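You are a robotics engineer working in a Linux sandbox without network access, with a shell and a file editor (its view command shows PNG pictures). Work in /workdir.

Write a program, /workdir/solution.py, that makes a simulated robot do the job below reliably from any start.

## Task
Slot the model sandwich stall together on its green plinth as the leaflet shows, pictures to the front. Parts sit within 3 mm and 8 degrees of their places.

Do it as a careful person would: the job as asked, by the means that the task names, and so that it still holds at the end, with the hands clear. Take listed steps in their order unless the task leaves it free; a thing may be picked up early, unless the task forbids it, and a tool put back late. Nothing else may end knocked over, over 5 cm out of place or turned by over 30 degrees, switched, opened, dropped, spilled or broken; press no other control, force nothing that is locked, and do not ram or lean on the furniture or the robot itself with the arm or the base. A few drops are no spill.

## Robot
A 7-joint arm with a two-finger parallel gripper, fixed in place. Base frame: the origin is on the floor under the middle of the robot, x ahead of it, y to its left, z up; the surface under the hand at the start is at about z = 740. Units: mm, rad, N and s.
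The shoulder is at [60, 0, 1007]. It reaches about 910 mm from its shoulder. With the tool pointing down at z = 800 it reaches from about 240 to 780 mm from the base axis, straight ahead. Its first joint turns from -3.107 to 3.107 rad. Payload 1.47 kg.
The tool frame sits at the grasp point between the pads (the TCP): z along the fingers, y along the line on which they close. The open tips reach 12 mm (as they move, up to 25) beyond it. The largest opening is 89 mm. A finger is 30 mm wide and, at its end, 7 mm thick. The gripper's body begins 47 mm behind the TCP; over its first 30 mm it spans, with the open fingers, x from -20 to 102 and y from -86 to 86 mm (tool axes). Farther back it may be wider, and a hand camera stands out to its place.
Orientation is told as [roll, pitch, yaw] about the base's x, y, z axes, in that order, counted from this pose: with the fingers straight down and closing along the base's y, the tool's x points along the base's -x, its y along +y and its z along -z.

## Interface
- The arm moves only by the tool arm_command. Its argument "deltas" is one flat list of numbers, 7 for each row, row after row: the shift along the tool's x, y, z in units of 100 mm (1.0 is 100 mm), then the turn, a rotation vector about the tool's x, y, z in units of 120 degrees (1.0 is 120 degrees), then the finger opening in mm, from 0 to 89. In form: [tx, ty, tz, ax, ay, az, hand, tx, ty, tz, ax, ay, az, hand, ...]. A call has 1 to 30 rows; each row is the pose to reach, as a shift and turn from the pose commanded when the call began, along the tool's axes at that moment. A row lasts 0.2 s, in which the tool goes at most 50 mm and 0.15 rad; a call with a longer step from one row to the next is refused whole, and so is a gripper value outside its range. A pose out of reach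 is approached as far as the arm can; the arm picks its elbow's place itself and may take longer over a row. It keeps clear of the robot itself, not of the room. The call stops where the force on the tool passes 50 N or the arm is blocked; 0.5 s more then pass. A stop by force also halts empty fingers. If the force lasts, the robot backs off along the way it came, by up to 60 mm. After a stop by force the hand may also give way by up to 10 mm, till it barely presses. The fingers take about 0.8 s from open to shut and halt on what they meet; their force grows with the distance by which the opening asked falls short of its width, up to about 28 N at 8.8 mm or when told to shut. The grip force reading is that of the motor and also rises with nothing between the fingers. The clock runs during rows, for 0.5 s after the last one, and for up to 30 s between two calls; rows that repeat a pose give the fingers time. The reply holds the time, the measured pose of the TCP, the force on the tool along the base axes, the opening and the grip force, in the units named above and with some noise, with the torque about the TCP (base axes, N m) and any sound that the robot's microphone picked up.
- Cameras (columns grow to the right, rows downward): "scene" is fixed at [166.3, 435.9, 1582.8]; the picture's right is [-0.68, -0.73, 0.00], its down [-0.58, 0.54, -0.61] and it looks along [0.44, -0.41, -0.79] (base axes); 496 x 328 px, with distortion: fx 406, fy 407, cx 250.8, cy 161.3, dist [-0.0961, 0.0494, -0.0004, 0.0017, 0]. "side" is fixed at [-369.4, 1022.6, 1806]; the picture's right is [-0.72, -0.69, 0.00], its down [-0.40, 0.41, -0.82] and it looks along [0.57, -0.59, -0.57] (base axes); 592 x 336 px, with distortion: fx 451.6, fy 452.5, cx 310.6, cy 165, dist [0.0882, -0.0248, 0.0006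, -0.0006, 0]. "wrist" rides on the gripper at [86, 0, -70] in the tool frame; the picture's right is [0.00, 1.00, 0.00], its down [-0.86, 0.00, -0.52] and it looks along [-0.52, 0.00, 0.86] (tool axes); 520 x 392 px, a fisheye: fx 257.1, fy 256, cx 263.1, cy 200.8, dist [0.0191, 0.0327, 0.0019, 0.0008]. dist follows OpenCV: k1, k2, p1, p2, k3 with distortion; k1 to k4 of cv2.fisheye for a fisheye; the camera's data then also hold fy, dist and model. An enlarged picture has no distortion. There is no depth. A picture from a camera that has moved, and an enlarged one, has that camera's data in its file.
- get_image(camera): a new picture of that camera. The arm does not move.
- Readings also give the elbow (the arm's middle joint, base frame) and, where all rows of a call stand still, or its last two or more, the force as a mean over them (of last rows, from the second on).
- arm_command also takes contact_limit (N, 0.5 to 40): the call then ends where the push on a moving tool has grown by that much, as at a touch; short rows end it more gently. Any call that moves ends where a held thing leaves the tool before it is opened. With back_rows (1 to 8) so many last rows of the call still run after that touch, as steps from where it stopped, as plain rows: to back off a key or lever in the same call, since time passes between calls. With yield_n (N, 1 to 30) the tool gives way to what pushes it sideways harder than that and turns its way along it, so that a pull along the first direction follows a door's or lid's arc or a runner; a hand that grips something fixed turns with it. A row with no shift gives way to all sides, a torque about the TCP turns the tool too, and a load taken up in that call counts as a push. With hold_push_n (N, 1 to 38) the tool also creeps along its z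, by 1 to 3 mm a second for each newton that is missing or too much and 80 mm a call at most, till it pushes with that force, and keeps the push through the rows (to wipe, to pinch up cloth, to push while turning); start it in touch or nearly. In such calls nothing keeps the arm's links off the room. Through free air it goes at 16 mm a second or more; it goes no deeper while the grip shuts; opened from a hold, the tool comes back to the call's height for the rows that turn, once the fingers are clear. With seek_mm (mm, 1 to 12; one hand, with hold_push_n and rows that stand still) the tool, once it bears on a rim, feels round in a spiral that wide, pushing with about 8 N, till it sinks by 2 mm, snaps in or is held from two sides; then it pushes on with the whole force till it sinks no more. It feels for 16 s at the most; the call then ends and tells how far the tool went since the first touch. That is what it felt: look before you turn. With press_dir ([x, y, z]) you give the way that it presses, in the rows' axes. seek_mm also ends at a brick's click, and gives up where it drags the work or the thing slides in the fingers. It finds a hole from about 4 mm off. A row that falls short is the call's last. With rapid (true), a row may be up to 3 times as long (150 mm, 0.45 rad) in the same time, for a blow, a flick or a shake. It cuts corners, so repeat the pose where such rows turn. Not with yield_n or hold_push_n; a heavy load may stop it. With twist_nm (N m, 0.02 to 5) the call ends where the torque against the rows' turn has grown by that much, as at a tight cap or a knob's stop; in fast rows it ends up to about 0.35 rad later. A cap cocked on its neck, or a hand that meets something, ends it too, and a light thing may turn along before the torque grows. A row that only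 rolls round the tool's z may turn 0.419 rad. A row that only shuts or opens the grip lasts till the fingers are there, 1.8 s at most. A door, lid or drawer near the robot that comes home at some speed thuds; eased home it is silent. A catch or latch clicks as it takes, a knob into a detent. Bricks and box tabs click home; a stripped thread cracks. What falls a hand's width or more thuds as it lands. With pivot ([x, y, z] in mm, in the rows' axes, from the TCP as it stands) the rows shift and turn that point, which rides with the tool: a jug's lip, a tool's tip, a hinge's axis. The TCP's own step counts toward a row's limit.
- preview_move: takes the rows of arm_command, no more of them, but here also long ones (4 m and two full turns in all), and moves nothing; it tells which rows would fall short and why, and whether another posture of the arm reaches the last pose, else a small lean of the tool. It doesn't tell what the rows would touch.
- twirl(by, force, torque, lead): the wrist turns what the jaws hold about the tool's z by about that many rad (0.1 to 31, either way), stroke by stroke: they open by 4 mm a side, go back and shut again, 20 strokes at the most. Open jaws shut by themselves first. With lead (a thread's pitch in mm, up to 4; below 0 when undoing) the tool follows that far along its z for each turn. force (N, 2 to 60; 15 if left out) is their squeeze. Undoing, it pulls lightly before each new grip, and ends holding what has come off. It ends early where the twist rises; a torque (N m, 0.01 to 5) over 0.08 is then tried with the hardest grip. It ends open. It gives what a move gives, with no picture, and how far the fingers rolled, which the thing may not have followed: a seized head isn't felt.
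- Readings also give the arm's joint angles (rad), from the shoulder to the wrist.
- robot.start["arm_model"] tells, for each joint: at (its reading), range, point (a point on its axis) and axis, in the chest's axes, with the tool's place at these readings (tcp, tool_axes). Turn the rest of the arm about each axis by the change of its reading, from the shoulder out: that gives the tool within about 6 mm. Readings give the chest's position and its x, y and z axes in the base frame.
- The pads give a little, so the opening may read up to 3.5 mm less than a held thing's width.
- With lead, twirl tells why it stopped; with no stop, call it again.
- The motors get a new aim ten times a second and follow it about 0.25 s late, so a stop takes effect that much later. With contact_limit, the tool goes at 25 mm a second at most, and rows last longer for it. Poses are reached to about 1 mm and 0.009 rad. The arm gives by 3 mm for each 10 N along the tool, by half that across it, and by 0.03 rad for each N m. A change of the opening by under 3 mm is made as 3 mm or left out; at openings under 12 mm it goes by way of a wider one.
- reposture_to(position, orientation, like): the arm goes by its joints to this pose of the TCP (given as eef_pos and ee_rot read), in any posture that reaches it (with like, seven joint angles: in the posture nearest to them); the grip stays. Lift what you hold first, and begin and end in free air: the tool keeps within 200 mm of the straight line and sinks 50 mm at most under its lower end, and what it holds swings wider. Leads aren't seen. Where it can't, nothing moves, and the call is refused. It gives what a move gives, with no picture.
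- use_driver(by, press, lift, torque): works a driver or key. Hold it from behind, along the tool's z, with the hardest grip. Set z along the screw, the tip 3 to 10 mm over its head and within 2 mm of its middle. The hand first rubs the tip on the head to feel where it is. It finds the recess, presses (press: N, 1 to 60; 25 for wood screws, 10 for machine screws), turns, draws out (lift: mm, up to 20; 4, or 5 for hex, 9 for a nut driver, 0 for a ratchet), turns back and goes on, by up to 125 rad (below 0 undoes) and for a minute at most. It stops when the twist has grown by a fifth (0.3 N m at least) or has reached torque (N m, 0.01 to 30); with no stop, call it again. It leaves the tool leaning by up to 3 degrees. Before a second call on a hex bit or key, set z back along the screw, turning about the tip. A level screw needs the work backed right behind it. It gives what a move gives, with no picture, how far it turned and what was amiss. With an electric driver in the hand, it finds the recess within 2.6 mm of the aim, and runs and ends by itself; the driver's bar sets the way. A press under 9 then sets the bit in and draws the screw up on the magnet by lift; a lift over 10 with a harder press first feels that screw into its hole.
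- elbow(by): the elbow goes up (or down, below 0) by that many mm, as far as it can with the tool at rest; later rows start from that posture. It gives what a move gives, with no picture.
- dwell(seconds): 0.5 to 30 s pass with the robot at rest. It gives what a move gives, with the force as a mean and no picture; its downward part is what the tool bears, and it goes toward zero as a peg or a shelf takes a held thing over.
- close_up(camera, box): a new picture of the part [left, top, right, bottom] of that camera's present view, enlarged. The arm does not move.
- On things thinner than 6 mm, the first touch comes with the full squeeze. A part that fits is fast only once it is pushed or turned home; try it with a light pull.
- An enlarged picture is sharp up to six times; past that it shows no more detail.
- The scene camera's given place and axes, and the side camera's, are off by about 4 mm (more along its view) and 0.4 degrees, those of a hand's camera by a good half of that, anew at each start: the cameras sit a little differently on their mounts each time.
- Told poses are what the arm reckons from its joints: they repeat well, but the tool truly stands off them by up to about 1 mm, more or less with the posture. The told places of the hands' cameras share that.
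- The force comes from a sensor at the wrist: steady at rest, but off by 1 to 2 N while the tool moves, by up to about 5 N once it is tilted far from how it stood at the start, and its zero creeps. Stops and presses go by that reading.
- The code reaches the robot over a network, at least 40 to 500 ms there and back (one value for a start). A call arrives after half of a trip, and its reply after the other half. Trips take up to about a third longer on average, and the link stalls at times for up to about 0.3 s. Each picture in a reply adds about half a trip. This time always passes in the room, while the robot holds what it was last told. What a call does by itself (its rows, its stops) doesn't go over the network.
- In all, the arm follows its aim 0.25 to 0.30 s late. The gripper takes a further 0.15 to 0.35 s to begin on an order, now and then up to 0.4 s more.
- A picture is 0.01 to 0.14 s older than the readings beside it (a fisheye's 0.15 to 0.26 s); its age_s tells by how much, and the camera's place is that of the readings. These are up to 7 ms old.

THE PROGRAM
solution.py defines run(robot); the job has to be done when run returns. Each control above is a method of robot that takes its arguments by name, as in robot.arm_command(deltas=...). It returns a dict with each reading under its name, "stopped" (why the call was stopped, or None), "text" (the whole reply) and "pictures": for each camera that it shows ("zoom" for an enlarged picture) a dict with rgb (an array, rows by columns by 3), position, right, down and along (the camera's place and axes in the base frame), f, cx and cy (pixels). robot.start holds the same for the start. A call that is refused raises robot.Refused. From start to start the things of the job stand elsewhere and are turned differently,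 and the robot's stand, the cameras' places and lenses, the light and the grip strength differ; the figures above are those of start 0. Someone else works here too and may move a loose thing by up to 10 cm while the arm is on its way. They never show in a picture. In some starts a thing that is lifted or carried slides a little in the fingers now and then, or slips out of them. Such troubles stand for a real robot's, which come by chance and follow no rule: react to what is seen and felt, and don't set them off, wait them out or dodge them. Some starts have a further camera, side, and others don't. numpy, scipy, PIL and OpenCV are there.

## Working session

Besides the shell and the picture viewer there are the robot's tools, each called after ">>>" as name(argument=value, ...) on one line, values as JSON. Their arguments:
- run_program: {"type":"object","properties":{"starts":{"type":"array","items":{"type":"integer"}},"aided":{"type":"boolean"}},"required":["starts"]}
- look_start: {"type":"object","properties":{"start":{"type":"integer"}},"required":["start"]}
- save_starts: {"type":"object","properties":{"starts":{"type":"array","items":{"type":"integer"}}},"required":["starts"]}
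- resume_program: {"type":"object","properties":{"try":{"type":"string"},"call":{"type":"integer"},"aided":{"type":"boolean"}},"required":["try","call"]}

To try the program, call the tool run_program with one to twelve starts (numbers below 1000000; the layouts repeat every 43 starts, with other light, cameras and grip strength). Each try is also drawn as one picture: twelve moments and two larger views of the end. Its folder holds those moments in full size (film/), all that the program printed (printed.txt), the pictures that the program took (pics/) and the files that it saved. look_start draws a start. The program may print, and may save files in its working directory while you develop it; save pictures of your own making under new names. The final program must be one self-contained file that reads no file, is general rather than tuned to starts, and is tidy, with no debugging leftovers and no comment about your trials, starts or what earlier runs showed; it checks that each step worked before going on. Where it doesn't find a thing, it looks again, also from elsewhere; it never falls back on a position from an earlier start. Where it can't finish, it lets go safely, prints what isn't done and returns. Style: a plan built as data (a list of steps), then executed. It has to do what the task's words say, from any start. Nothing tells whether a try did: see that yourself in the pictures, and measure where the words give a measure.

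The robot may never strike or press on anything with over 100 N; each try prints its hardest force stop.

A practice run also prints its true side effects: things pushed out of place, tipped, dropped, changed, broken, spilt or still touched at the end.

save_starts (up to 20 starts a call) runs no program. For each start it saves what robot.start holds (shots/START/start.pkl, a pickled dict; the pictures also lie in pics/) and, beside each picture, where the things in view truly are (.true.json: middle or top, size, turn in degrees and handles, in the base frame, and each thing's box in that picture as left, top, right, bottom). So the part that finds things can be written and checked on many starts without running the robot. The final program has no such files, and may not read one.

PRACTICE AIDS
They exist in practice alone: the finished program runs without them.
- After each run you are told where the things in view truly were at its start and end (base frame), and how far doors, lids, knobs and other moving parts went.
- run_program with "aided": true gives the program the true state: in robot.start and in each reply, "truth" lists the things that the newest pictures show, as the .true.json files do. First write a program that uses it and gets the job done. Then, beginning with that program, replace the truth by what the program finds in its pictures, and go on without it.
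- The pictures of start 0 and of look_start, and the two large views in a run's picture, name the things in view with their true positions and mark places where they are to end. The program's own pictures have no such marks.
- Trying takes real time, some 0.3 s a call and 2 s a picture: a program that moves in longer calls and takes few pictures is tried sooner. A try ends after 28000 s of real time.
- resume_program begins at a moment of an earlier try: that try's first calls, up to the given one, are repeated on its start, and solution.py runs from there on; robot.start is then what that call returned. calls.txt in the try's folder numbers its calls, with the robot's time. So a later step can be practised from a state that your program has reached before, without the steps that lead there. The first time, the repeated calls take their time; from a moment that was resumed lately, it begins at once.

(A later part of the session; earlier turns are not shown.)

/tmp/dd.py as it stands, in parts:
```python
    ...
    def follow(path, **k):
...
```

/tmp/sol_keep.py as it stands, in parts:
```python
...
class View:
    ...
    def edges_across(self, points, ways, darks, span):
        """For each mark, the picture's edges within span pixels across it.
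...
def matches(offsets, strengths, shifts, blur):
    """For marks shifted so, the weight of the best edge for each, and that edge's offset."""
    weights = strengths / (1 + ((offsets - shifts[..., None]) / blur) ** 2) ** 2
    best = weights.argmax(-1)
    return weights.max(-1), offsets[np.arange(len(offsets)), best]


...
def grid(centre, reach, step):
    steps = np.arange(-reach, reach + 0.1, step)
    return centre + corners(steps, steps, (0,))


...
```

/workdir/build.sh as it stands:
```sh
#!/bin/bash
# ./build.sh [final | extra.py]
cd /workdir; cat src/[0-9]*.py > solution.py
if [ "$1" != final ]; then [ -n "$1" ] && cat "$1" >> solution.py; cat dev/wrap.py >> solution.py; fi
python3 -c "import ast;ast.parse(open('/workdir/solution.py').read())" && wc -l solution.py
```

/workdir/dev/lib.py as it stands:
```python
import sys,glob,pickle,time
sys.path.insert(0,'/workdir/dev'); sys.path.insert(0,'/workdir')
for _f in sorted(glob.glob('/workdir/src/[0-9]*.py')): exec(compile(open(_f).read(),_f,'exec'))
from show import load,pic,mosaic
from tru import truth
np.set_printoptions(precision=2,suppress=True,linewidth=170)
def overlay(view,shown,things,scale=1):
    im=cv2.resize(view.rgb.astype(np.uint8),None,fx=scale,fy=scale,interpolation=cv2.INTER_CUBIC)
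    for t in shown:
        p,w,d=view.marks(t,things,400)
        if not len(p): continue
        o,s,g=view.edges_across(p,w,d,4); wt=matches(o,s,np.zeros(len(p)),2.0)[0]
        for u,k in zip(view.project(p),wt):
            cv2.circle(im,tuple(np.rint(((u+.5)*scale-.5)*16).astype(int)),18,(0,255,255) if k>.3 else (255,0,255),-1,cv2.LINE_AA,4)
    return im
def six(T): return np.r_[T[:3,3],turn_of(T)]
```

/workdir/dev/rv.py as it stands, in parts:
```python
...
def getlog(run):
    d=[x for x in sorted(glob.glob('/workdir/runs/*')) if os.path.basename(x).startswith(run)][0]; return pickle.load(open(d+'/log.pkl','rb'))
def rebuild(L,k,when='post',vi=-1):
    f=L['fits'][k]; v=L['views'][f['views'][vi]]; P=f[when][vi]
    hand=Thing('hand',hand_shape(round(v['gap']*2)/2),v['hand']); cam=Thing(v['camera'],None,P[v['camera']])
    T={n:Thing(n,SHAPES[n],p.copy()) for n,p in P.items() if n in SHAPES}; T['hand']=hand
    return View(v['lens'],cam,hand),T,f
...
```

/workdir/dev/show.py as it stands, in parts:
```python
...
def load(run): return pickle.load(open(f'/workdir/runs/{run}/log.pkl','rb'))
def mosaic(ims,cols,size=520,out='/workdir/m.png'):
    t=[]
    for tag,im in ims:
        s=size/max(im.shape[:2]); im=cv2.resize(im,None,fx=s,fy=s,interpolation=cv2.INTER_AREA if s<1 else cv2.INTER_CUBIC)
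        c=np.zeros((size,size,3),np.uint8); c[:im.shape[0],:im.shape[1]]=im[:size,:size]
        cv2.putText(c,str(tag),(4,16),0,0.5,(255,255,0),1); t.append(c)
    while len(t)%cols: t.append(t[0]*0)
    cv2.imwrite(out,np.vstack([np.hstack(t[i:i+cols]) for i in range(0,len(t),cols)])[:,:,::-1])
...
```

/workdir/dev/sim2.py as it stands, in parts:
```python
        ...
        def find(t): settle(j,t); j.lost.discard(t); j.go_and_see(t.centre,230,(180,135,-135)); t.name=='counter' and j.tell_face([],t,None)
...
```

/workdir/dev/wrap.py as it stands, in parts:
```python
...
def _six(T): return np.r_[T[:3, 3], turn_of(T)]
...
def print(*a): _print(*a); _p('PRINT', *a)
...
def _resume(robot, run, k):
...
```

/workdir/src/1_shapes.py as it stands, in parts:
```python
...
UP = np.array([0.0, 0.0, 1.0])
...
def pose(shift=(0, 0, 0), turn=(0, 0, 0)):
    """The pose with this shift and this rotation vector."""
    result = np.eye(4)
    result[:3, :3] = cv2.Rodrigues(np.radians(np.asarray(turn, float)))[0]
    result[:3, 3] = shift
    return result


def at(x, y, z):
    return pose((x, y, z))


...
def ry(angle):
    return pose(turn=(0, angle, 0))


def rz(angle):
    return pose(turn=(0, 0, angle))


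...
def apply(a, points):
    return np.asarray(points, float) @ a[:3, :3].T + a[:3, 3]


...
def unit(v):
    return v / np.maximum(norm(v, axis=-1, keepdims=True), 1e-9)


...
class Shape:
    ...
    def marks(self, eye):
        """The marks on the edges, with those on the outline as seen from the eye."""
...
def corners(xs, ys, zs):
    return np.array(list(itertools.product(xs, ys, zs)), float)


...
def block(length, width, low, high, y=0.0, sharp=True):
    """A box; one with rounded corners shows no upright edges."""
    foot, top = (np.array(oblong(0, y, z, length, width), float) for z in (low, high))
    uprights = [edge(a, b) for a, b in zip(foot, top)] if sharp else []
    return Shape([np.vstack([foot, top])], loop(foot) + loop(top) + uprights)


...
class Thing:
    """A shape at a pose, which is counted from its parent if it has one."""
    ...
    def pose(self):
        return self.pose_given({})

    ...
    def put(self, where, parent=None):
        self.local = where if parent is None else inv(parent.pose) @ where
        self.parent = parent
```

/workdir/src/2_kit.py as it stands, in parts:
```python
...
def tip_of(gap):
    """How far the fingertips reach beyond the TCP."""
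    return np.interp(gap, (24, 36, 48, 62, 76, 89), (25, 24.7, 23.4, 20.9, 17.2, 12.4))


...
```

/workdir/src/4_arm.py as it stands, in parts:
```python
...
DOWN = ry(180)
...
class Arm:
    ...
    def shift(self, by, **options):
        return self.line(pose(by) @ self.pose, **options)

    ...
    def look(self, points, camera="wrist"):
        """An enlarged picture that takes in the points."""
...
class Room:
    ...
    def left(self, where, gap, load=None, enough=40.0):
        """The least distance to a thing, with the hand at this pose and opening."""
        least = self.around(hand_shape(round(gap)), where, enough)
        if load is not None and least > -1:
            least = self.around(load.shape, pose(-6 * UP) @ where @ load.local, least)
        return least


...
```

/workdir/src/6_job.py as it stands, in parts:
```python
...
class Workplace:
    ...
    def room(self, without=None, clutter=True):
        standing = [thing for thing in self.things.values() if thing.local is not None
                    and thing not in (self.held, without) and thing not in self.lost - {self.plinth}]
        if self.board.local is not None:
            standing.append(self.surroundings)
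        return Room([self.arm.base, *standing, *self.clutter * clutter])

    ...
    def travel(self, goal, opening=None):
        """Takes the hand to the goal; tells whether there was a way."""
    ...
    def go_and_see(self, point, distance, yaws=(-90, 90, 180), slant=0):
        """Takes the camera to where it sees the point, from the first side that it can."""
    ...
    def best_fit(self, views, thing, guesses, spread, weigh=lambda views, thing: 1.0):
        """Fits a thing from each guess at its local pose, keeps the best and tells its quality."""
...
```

```bash
cd /workdir && awk '/INJECT DROP/{f++} f>=3' runs/033_start41/trace.txt | grep -v "@\|TRUTH\|>> ex" | cut -c1-150 | grep -v "fit#" | head -20; python3 - <<'EOF'
import sys; sys.path.insert(0,'/workdir/dev')
from rv import *
L=getlog('033_start41')
print([(i,v['call']) for i,v in enumerate(L['views']) if 140<v['call']<215])
import json
for n in (0,2,5,9):
    for f in glob.glob(f'/workdir/shots/{n}/pics/*side*.true.json')[:1]:
        T=json.load(open(f)); T=T['things'] if isinstance(T,dict) else T
        print([t for t in T if 'leaflet' in t['name'] or 'parts board' in t['name']])
EOF
```

```text
[135 334] INJECT DROP right wall [725.93 -33.28 871.15]
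[136 336] PRINT Trouble: the arm stopped on its way (dropped for practice).
[136 336] >> recover
[138 340] >> find right wall
[144 355] << examine (array([735.19, -74.98, 755.85]), False) cpu 13.4
[153 392] << examine (array([753.93, -65.28, 757.35]), False) cpu 12.6
[157 413] << examine (array([781.93, -45.28, 741.35]), False) cpu 8.8
[164 444] << examine (array([753.93,   2.72, 757.35]), False) cpu 13.7
[172 482] << examine (array([761.93, -45.28, 757.35]), False) cpu 12.7
[179 514] << examine (array([649.93,  94.72, 773.33]), False) cpu 13.2
[186 541] << examine (array([ 633.93, -277.28,  741.35]), False) cpu 13.4
[195 581] << examine (array([756.  , -70.  , 757.35]), False) cpu 13.1
[202 612] << examine (array([624.  , -42.  , 757.35]), False) cpu 13.1
[209 640] << examine (array([624.  , -70.  , 757.35]), False) cpu 12.0
[215 671] << examine (array([788.  , -48.  , 741.35]), False) cpu 9.4
[222 704] << examine (array([756.  , -64.  , 757.35]), False) cpu 12.9
[229 736] << examine (array([756.  , -24.  , 757.35]), False) cpu 12.4
[238 774] << examine (array([ 650.  , -298.  ,  741.35]), False) cpu 12.7
[245 802] << examine (array([ 670.  , -294.  ,  741.35]), False) cpu 11.9
[253 838] << examine (array([ 618.  , -314.  ,  741.35]), False) cpu 14.2
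[(40, 142), (41, 144), (42, 147), (43, 149), (44, 151), (45, 153), (46, 155), (47, 157), (48, 160), (49, 162), (50, 164), (51, 166), (52, 168), (53, 170), (54, 172), (55, 175), (56, 177), (57, 179), (58, 182), (59, 184), (60, 186), (61, 189), (62, 191), (63, 193), (64, 195), (65, 198), (66, 200), (67, 202), (68, 205), (69, 207), (70, 209), (71, 211), (72, 213)]
[]
[]
[{'name': 'stall parts board', 'centre': [645.0, 115.0, 756.0], 'size': [560.0, 260.0, 32.0], 'yaw': -90.0, 'tilt': 0, 'foot_top_z': [740.0, 772.0], 'box': [209, 147, 358, 255]}]
[{'name': 'stall parts board', 'centre': [645.0, 65.0, 756.0], 'size': [560.0, 260.0, 32.0], 'yaw': -90.0, 'tilt': 0, 'foot_top_z': [740.0, 772.0], 'box': [203, 117, 403, 338]}, {'name': 'stall leaflet', 'centre': [906.0, 8.0, 873.0], 'size': [420.0, 193.0, 265.0], 'yaw': -86.0, 'tilt': 0, 'foot_top_z': [740.0, 1005.0], 'box': [75, 68, 234, 330]}]
```

```bash
cd /workdir/dev && python3 rv.py 033_start41 3 500 v40 v41 v43 v46 v47 v72
```

```text
(no output)
```

View /workdir/m.png

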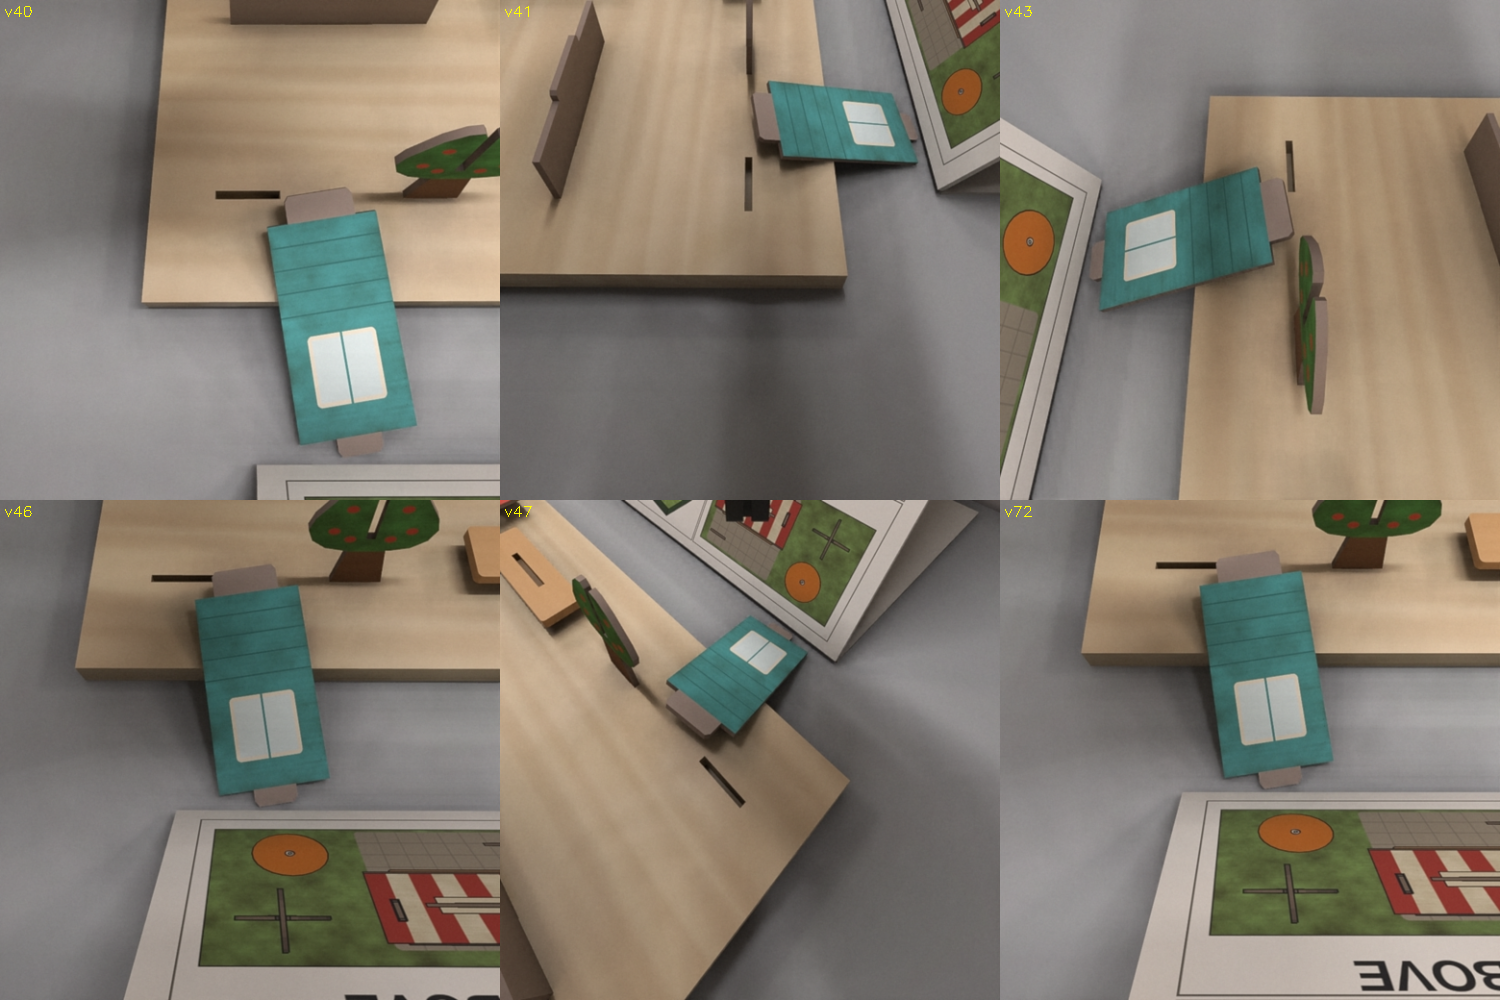

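```bash
cd /workdir && for s in 10 16 21 23 26; do grep "snap#\|<< find" runs/033_start$s/trace.txt | tail -3 | cut -c1-110; done; cat > /tmp/x.py <<'EOF'

def run(robot):
    import glob
    job = _resume(robot, RUN, SNAP); arm = job.arm; part = job.things[NAME]
    for mode in range(3):
        c = part.centre; top = c + UP * 1.5
        d = job.board.pose[:3, :3] @ [(-1, 0, 0), (0, 1, 0), (0, -1, 0)][mode]
        lean = (0, 30, 0)[mode]
        best = None
        for yaw in (90, -90, 180):
            H = rz(yaw) @ (ry(lean)) @ DOWN
            tips = apply(H, corners((-13.5, 13.5), (-6.5, 6.5), (tip_of(0),))); low = tips[tips[:, 2] < tips[:, 2].min() + 0.5].mean(0)
            H = pose(top - low) @ H
            r = job.room(part).left(H, 0)
            if best is None or r > best[0]: best = (r, H)
        H = best[1]
        if not job.travel(pose(12 * UP) @ H, 0): print('no way'); break
        print('touch', arm.shift(-20 * UP, step=2, contact_limit=2), arm.force)
        r = arm.shift(d * 40, step=4, hold_push_n=5, press_dir=[float(v) for v in -arm.pose[2, :3]])
        print('drag', r, arm.force, arm.stopped)
        arm.shift(25 * UP)
        part.put(pose(d * 40) @ part.pose); job.haunts[part] = [part.pose]; job.lost.add(part); job.find(part)
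        print(mode, 'moved', part.centre - c, 'wanted', d * 40, _six(part.pose))
RUN, SNAP, NAME = '033_start10', -2, 'sign'
EOF
./build.sh /tmp/x.py
```

```text
[197 468] << find (array([605.87, 202.99, 757.81]), 91, []) cpu 26.0
[197 468] snap#16 fetch
[200 480] snap#17 withdraw
[143 352] << find (array([585.7 ,  62.47, 785.21]), 170, []) cpu 27.0
[143 352] snap#12 fetch
[146 369] snap#13 withdraw
[249 639] << find (array([575.03, 254.12, 784.57]), 174, [(array([179., 418.]), 76), (array([179., 585.]), 45)
[249 639] snap#23 fetch
[252 655] snap#24 withdraw
[404 931] << find (array([523.48, 104.73, 775.34]), 1, [(array([182., 281.]), 55), (array([182., 371.]), 43), 
[404 931] snap#27 fetch
[407 944] snap#28 withdraw
[232 575] << find (array([521.44, 137.56, 774.56]), 0, [(array([182., 231.]), 34), (array([ 599., -341.]), 62)
[232 575] snap#18 fetch
[235 589] snap#19 withdraw
2060 solution.py
```

>>> resume_program(try="033_start10", call=197, aided=true)

```text
start 10: the program ran to its end; ended at 545 s after 22 calls; force stops 0; side effects: none; picture: runs/034_start10/film.png
truly, at the start (base frame, mm): stall back wall middle [735.0, 265.0, 788.0], turned -90.0 degrees; stall side wall middle [650.0, 305.0, 791.0], turned -90.0 degrees; stall side wall middle [735.0, -175.0, 791.0], turned -90.0 degrees; dotted stall panel middle [650.0, -135.0, 770.0], turned -90.0 degrees; model chalkboard middle [565.0, -80.0, 771.0], turned -90.0 degrees; dark tree half middle [735.0, -100.0, 787.0], turned -90.0 degrees; stall counter middle [730.0, -10.0, 769.0], turned -90.0 degrees; striped stall roof middle [729.0, 117.0, 774.0], turned -90.0 degrees; stall sign middle [565.0, 265.0, 767.0], turned -90.0 degrees; pale tree half middle [650.0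, 225.0, 780.0], turned -90.0 degrees; model table middle [565.0, -130.0, 764.0], turned -90.0 degrees; model parasol middle [565.0, -188.0, 783.0], turned -90.0 degrees; stall plinth middle [600.0, 65.0, 764.0], turned -90.0 degrees
truly, at the end (base frame, mm): stall back wall middle [657.0, 104.0, 804.0], turned -92.0 degrees; stall side wall middle [636.0, 152.0, 807.0], turned -2.0 degrees; stall side wall middle [632.0, 59.0, 807.0], turned 177.0 degrees; dotted stall panel middle [610.0, 106.0, 786.0], turned -92.0 degrees; model chalkboard middle [571.0, -78.0, 771.0], turned -92.0 degrees; dark tree half middle [740.0, -103.0, 787.0], turned -92.0 degrees; stall counter middle [610.0, 105.0, 807.0], turned -92.0 degrees; striped stall roof middle [629.0, 105.0, 848.0], turned -92.0 degrees; stall sign middle [635.0, 224.0, 757.0], turned -92.0 degrees; pale tree half middle [666.0, 224.0, 780.0], turned -92.0 degrees; model table middle [569.0, -128.0, 764.0], turned -92.0 degrees; model parasol middle [567.0, -187.0, 782.0], turned -92.0 degrees; stall plinth middle [611.0, 66.0, 764.0], turned -92.0 degrees; stall parts board middle [655.0, 64.0, 756.0], turned -92.0 degrees; stall leaflet middle [903.0, 46.0, 873.0], turned -90.0 degrees; yellow napkin middle [730.0, 541.0, 763.0], its own corners [[683.0, 555.0, 740.0], [653.0, 506.0, 792.0], [830.0, 519.0, 768.0], [771.0, 505.0, 740.0]], 20% lying open
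touch False [-0.2  0.1  0.7]
drag True [ 0.3 -1.5  4. ] None
0 moved [ 0.58 20.88  0.23] wanted [ 0.01 40.    0.  ] [595.45 223.98 758.07 -68.9   69.96 -69.43]
touch False [-0.4  0.2  0.6]
drag True [-6.6  0.7  5.3] None
1 moved [28.27 -0.69  0.71] wanted [40.   -0.01  0.  ] [623.73 223.57 758.86 -68.37  71.43 -70.15]
no way
calls 22 time 541.1 pics 11 cpu 17
```

```bash
cd /workdir; for s in 16 21; do awk '/INJECT DROP roof/{f=1} f' runs/033_start$s/trace.txt | grep -v "@\|>> ex\|TRUTH" | cut -c1-120 | head -48; done
```

```text
[132 314] INJECT DROP roof [523.69  52.69 885.75]
[133 316] PRINT Trouble: the arm stopped on its way (dropped for practice).
[133 316] >> recover
[135 321] >> find roof
[141 342]   fit#87 v[39, 40] q=0.66 roof:[ 0.21  0.52  0.54  0.3  -3.64  1.45]
[141 342]     fit# credence 1.00 [585.47  24.98 782.46] 176
[141 342]   fit#88 v[39, 40] q=0.68 roof:[-0.35  0.02 -0.46  0.81 -3.75  1.55]
[141 342]     fit# credence 1.00 [585.98  44.74 783.46] 176
[141 342]   fit#89 v[39, 40] q=0.72 roof:[ 1.06 -0.49 -0.41  5.63  3.06  1.51]
[141 342]     fit# credence 1.00 [585.5   62.25 783.41] 174
[141 342]   fit#90 v[39, 40] q=0.56 roof:[ 0.75 -0.65  1.11  2.91 -1.46 -0.92]
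[141 342]     fit# credence 1.00 [586.47  59.54 779.8 ] 6
[141 342]   fit#91 v[39, 40] q=0.32 roof:[ 0.94  7.76  1.68 -0.42 -0.06 -2.17]
[141 342]     fit# credence 1.00 [611.66  62.13 763.05] 9
[141 342]   fit#92 v[39, 40] q=0.17 roof:[ 0.19  2.96 -0.07 -0.81  0.38  1.56]
[141 342]     fit# credence 1.00 [614.28  51.48 762.07] 10
[141 342]   fit#93 v[39, 40] q=0.27 roof:[-0.72 -2.1   3.61  3.67  1.44 -2.39]
[141 342]     fit# credence 1.00 [618.09  61.91 766.49] 5
[141 342]   fit#94 v[39, 40] q=0.37 roof:[-0.77  0.95  0.91  1.38  0.33  2.18]
[141 342]     fit# credence 1.00 [618.65  61.96 766.1 ] 179
[143 352]   fit#95 v[39, 40, 41] q=0.76 roof:[ 0.32  0.02 -1.79  3.58  0.4  -0.21]
[143 352]     fit# credence 1.00 [585.7   62.47 785.21] 170
[143 352]   fit#96 v[39, 40, 41] q=0.32 roof:[-0.68  0.6  -0.33 -7.69  2.31 -0.3 ]
[143 352]     fit# credence 1.00 [620.65  42.15 793.67] 72
[143 352]   fit#97 v[39, 40, 41] q=0.30 roof:[-0.71 -0.52  0.54 -3.43  3.4   0.37]
[143 352]     fit# credence 1.00 [620.87  38.71 794.32] 72
[143 352]   fit#98 v[39, 40, 41] q=0.28 roof:[-1.04 -0.75  1.6   0.47  5.44 -1.05]
[143 352]     fit# credence 1.00 [620.77  53.87 794.  ] 72
[143 352]   fit#99 v[39, 40, 41] q=0.47 roof:[0.23 0.87 0.21 2.77 0.06 1.18]
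[143 352]     fit# credence 1.00 [643.72  61.09 770.51] 14
[143 352]   fit#100 v[39, 40, 41] q=0.25 roof:[-0.89 -0.24  0.39  4.97  3.75  0.05]
[143 352]     fit# credence 1.00 [619.83  52.04 795.16] 66
[143 352]   fit#101 v[39, 40, 41] q=0.22 roof:[-1.51  0.15  1.59  1.5   2.8  -0.86]
[143 352]     fit# credence 1.00 [621.16  54.09 796.09] 82
[143 352]   fit#102 v[39, 40, 41] q=0.31 roof:[ 0.04  0.25 -1.17 -5.28 -4.58  4.58]
[143 352]     fit# credence 1.00 [621.57  49.   796.29] 72
[143 352]   fit#103 v[39, 40, 41] q=0.34 roof:[ 1.47 -0.46 -6.31 -6.52  2.34  4.74]
[143 352]     fit# credence 1.00 [611.75  56.75 792.33] 88
[143 352]   fit#104 v[39, 40, 41] q=0.51 roof:[-0.81  0.93 -0.69  0.98 -0.9   1.71]
[143 352]     fit# credence 1.00 [611.56  45.61 792.72] 82
[143 352]   fit#105 v[39, 40, 41] q=0.28 roof:[ 2.59 -0.02  1.68  0.24  4.6  -4.31]
[143 352]     fit# credence 1.00 [620.85  58.21 794.2 ] 72
[143 352] << examine (array([583.59,  32.39, 783.  ]), True) cpu 16.4
[143 352] << find (array([585.7 ,  62.47, 785.21]), 170, []) cpu 27.0
[143 352] snap#12 fetch
[143 352] >> choose 
[143 352] << choose None cpu 0.0
[143 352] >> choose 
[237 604] INJECT DROP roof [541.89 276.97 897.33]
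[238 606] PRINT Trouble: the arm stopped on its way (dropped for practice).
[238 606] >> recover
[240 610] >> find roof
[247 631]   fit#171 v[70, 71] q=0.73 roof:[ 1.23  1.55 -0.82  5.86  0.29  0.62]
[247 631]     fit# credence 1.00 [574.62 248.1  783.39] 174
[247 631]   fit#172 v[70, 71] q=0.53 roof:[ 1.36 -1.9   0.23  2.47 -0.87  0.65]
[247 631]     fit# credence 1.00 [574.97 219.1  782.35] 177
[247 631]   fit#173 v[70, 71] q=0.53 roof:[ 1.6  -0.75  2.46  6.29 -4.19 -0.98]
[247 631]     fit# credence 1.00 [560.71 252.46 780.72] 5
[247 631]   fit#174 v[70, 71] q=0.45 roof:[-0.71 -0.29 -2.65  4.1   5.78  2.28]
[247 631]     fit# credence 1.00 [583.37 262.95 775.6 ] 8
[247 631]   fit#175 v[70, 71] q=0.36 roof:[-4.84  4.29  1.14 -2.72 -4.85 -3.45]
[247 631]     fit# credence 0.00 [558.29 251.71 778.62] 13
[247 631]   fit#176 v[70, 71] q=0.62 roof:[ 2.8  -1.84  0.77  0.7   1.46 -6.27]
[247 631]     fit# credence 1.00 [550.08 263.11 779.21] 8
[247 631]   fit#177 v[70, 71] q=0.61 roof:[-0.53 -1.35  3.35 -0.01 -1.13  5.48]
[247 631]     fit# credence 1.00 [554.54 216.78 779.22] 179
[247 631]   fit#178 v[70, 71] q=0.91 roof:[ 3.34 -7.52  0.93 -2.29  7.62 12.61]
[247 631]     fit# credence 0.00 [561.92 252.36 781.65] 172
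[249 639]   fit#179 v[70, 71, 72] q=0.67 roof:[ 6.04  0.22 -1.18  0.31 -1.31 -0.24]
[249 639]     fit# credence 1.00 [575.03 254.12 784.57] 174
[249 639]   fit#180 v[70, 71, 72] q=0.34 roof:[ 0.08  0.91  0.17 -4.72 -2.16 -6.35]
[249 639]     fit# credence 1.00 [571.36 249.77 807.  ] 58
[249 639]   fit#181 v[70, 71, 72] q=0.44 roof:[-0.64  1.74 -0.55 -0.34 -2.54  2.43]
[249 639]     fit# credence 1.00 [565.24 261.17 814.45] 110
[249 639]   fit#182 v[70, 71, 72] q=0.33 roof:[ 1.68 -0.43 -1.36  2.26 -0.08 -3.31]
[249 639]     fit# credence 1.00 [574.17 268.44 811.12] 59
[249 639]   fit#183 v[70, 71, 72] q=0.36 roof:[ 0.09  0.98  0.1  -5.92  1.11 -0.27]
[249 639]     fit# credence 1.00 [570.37 238.91 805.44] 59
[249 639]   fit#184 v[70, 71, 72] q=0.47 roof:[-0.27 -2.26  0.65 -1.59  0.94 -1.05]
[249 639]     fit# credence 1.00 [561.32 251.55 801.28] 92
[249 639]   fit#185 v[70, 71, 72] q=0.32 roof:[ 1.25  1.28 -0.26  0.42 -1.84 -1.83]
[249 639]     fit# credence 1.00 [572.49 258.53 808.42] 59
[249 639]   fit#186 v[70, 71, 72] q=0.39 roof:[-1.69  1.55  0.38  0.6  -2.39 -2.75]
[249 639]     fit# credence 1.00 [570.69 253.86 805.56] 60
[249 639]   fit#187 v[70, 71, 72] q=0.32 roof:[ 0.75  1.36  0.74 -3.96 -0.72  3.5 ]
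[249 639]     fit# credence 1.00 [570.61 231.93 805.64] 60
[249 639]   fit#188 v[70, 71, 72] q=0.33 roof:[ 2.39  1.23  1.42  2.04 -3.75 -4.43]
[249 639]     fit# credence 1.00 [570.31 263.31 804.42] 59
[249 639]   fit#189 v[70, 71, 72] q=0.48 roof:[ 1.23 -1.58 -0.66 -5.76  1.55  0.84]
[249 639]     fit# credence 1.00 [566.25 267.35 815.45] 114
[249 639] << examine (array([565.87, 249.26, 778.17]), True) cpu 14.8
[249 639] << find (array([575.03, 254.12, 784.57]), 174, [(array([179., 418.]), 76), (array([179., 585.]), 45), (array([
[249 639] snap#23 fetch
[249 639] >> choose 
[249 639] << choose None cpu 0.0
[249 639] >> choose 
```

```bash
cd /workdir/dev && python3 - <<'EOF'
from rv import *
ims=[]
for run,k in (('033_start16',99),('033_start21',179)):
    L=getlog(run)
    for vi in range(3):
        v,T,f=rebuild(L,k,'post',vi); im=overlay(v,[T['roof']],list(T.values())); ims.append((f'{run} {vi}',np.ascontiguousarray(im[::-1,::-1])))
mosaic(ims,3,520)
EOF
```

```text
(no output)
```

View /workdir/m.png

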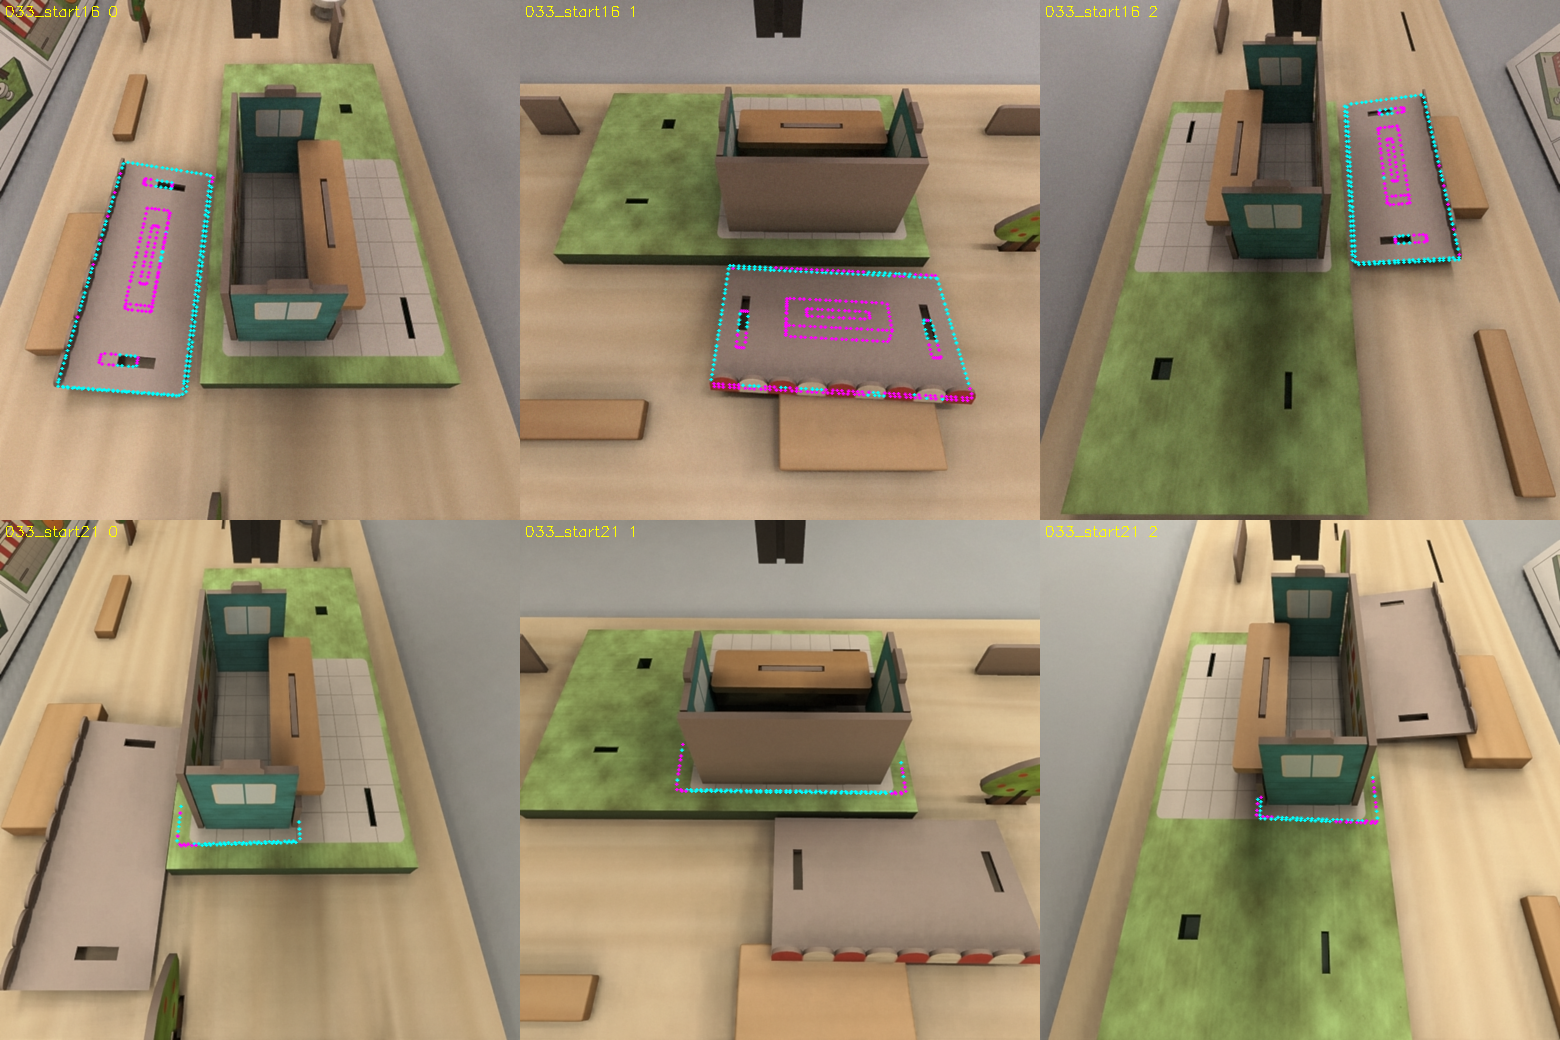

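```bash
cd /workdir/dev && python3 - <<'EOF'
from rv import *
for name,(x,y,h),Ls,Ws in (('roof',(-52,85,16),(60,64,66,68,70,72,76,80),(24,28,30,32,36)),('counter',(75,85,10),(56,58,60,62,64,70),(8,10,12,14))):
    res=[]
    for l in Ls:
      for w in Ws:
        q=0
        for run,k in (('033_start16',99),('033_start21',179)):
            if run not in globals(): globals()[run]=getlog(run)
            L=globals()[run]
            for vi in range(3):
                v,T,f=rebuild(L,k,'post',vi); b=Thing('b',block(l,w,0,h),T['board'].pose@at(x,y,0))
                p,wy,d=v.marks(b,[b],400)
                if len(p)>10: o,s,g=v.edges_across(p,wy,d,4); q+=matches(o,s,np.zeros(len(p)),2.0)[0].mean()
        res.append((round(q,2),l,w))
    print(name,sorted(res)[::-1][:5])
EOF
cd ..; cat > /tmp/x.py <<'EOF'

def run(robot):
    job = _resume(robot, RUN, SNAP); arm = job.arm; part = job.things[NAME]
    B = job.board.pose[:3, :3]
    for mode, (d, lean, gap, yaw, push, step) in enumerate([((-1, 0, 0), 0, 0, 90, 5, 4), ((-1, -.3, 0), 0, 20, 90, 5, 4), ((1, 0.2, 0), 30, 0, 90, 5, 4), ((-1, 0, 0), 30, 0, 90, 5, 4), ((0, -1, 0), 30, 0, 90, 3, 4), ((0, 1, 0), 0, 0, 90, 3, 8)]):
        c = part.centre; top = c + UP * 1.5; d = B @ unit(np.array(d, float)) * 30
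        H = rz(yaw) @ (ry(lean)) @ DOWN
        tips = apply(H, corners((-13.5, 13.5), (-6.5, 6.5), (tip_of(gap),))); low = tips[tips[:, 2] < tips[:, 2].min() + 0.5].mean(0)
        H = pose(top - low) @ H
        if not job.travel(pose(12 * UP) @ H, gap): print('no way'); continue
        arm.shift(-20 * UP, step=2, contact_limit=2)
        n = int(30 / step)
        r = arm.follow([arm.pose] * 4 + [pose(d * (k + 1) / n) @ arm.pose for k in range(n)], hold_push_n=push, press_dir=[float(v) for v in -arm.pose[2, :3]])
        F = arm.force
        arm.shift(25 * UP)
        job.go_and_see(c + d, 220); view = arm.look(grid(c + d, 70, 70))
        q = job.best_fit([view], part, [pose(d * s) @ part.pose for s in (0, .25, .5, .75, 1)], (3, 0, 3, 0, 6, 0))
        print(mode, r, F, 'moved', part.centre - c, 'wanted', d, round(q, 2))
RUN, SNAP, NAME = '033_start10', -2, 'sign'
EOF
./build.sh /tmp/x.py
```

```text
roof [(np.float64(2.73), 70, 32), (np.float64(2.57), 70, 36), (np.float64(2.41), 70, 28), (np.float64(2.34), 70, 30), (np.float64(2.3), 68, 32)]
counter [(np.float64(5.89), 60, 14), (np.float64(5.32), 58, 14), (np.float64(5.0), 62, 14), (np.float64(4.84), 56, 14), (np.float64(4.7), 64, 14)]
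2055 solution.py
```

>>> resume_program(try="033_start10", call=197, aided=true)

```text
start 10: the program ran to its end; ended at 648 s after 49 calls; force stops 0; side effects: none; picture: runs/035_start10/film.png
truly, at the start (base frame, mm): stall back wall middle [735.0, 265.0, 788.0], turned -90.0 degrees; stall side wall middle [650.0, 305.0, 791.0], turned -90.0 degrees; stall side wall middle [735.0, -175.0, 791.0], turned -90.0 degrees; dotted stall panel middle [650.0, -135.0, 770.0], turned -90.0 degrees; model chalkboard middle [565.0, -80.0, 771.0], turned -90.0 degrees; dark tree half middle [735.0, -100.0, 787.0], turned -90.0 degrees; stall counter middle [730.0, -10.0, 769.0], turned -90.0 degrees; striped stall roof middle [729.0, 117.0, 774.0], turned -90.0 degrees; stall sign middle [565.0, 265.0, 767.0], turned -90.0 degrees; pale tree half middle [650.0, 225.0, 780.0], turned -90.0 degrees; model table middle [565.0, -130.0, 764.0], turned -90.0 degrees; model parasol middle [565.0, -188.0, 783.0], turned -90.0 degrees; stall plinth middle [600.0, 65.0, 764.0], turned -90.0 degrees
truly, at the end (base frame, mm): stall back wall middle [648.0, 92.0, 804.0], turned -91.0 degrees; stall side wall middle [626.0, 139.0, 807.0], turned -1.0 degrees; stall side wall middle [624.0, 46.0, 807.0], turned 179.0 degrees; dotted stall panel middle [601.0, 93.0, 786.0], turned -91.0 degrees; model chalkboard middle [565.0, -80.0, 771.0], turned -90.0 degrees; dark tree half middle [735.0, -100.0, 787.0], turned -90.0 degrees; stall counter middle [601.0, 93.0, 807.0], turned -90.0 degrees; striped stall roof middle [621.0, 93.0, 848.0], turned -91.0 degrees; stall sign middle [596.0, 226.0, 757.0], turned -90.0 degrees; pale tree half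 middle [651.0, 217.0, 782.0], turned -90.0 degrees; model table middle [565.0, -130.0, 764.0], turned -90.0 degrees; model parasol middle [565.0, -188.0, 783.0], turned -90.0 degrees; stall plinth middle [602.0, 52.0, 764.0], turned -91.0 degrees; stall parts board middle [645.0, 65.0, 756.0], turned -90.0 degrees; stall leaflet middle [903.0, 46.0, 873.0], turned -90.0 degrees; yellow napkin middle [730.0, 541.0, 763.0], its own corners [[683.0, 555.0, 740.0], [653.0, 506.0, 792.0], [830.0, 519.0, 768.0], [771.0, 505.0, 740.0]], 20% lying open
0 True [ 0.1 -2.8  5.1] moved [ 0.28 -0.02 -0.  ] wanted [ 0.01 30.    0.  ] 0.95
1 True [-0.1  0.   0.1] moved [-0.23  0.15  0.  ] wanted [-8.61 28.74  0.  ] 0.95
2 True [1.  2.3 4.5] moved [0.17 0.18 0.04] wanted [  5.88 -29.42   0.  ] 0.9
3 True [ 0.1 -1.6  5.3] moved [-0.69 20.9  -0.01] wanted [ 0.01 30.    0.  ] 0.97
4 True [1.2 0.4 3. ] moved [-17.74  -0.26  -0.07] wanted [-30.     0.01   0.  ] 0.98
5 True [-0.7  0.4  2.6] moved [7.13 0.84 0.11] wanted [30.   -0.01  0.  ] 0.97
calls 49 time 648.1 pics 11 cpu 8
```

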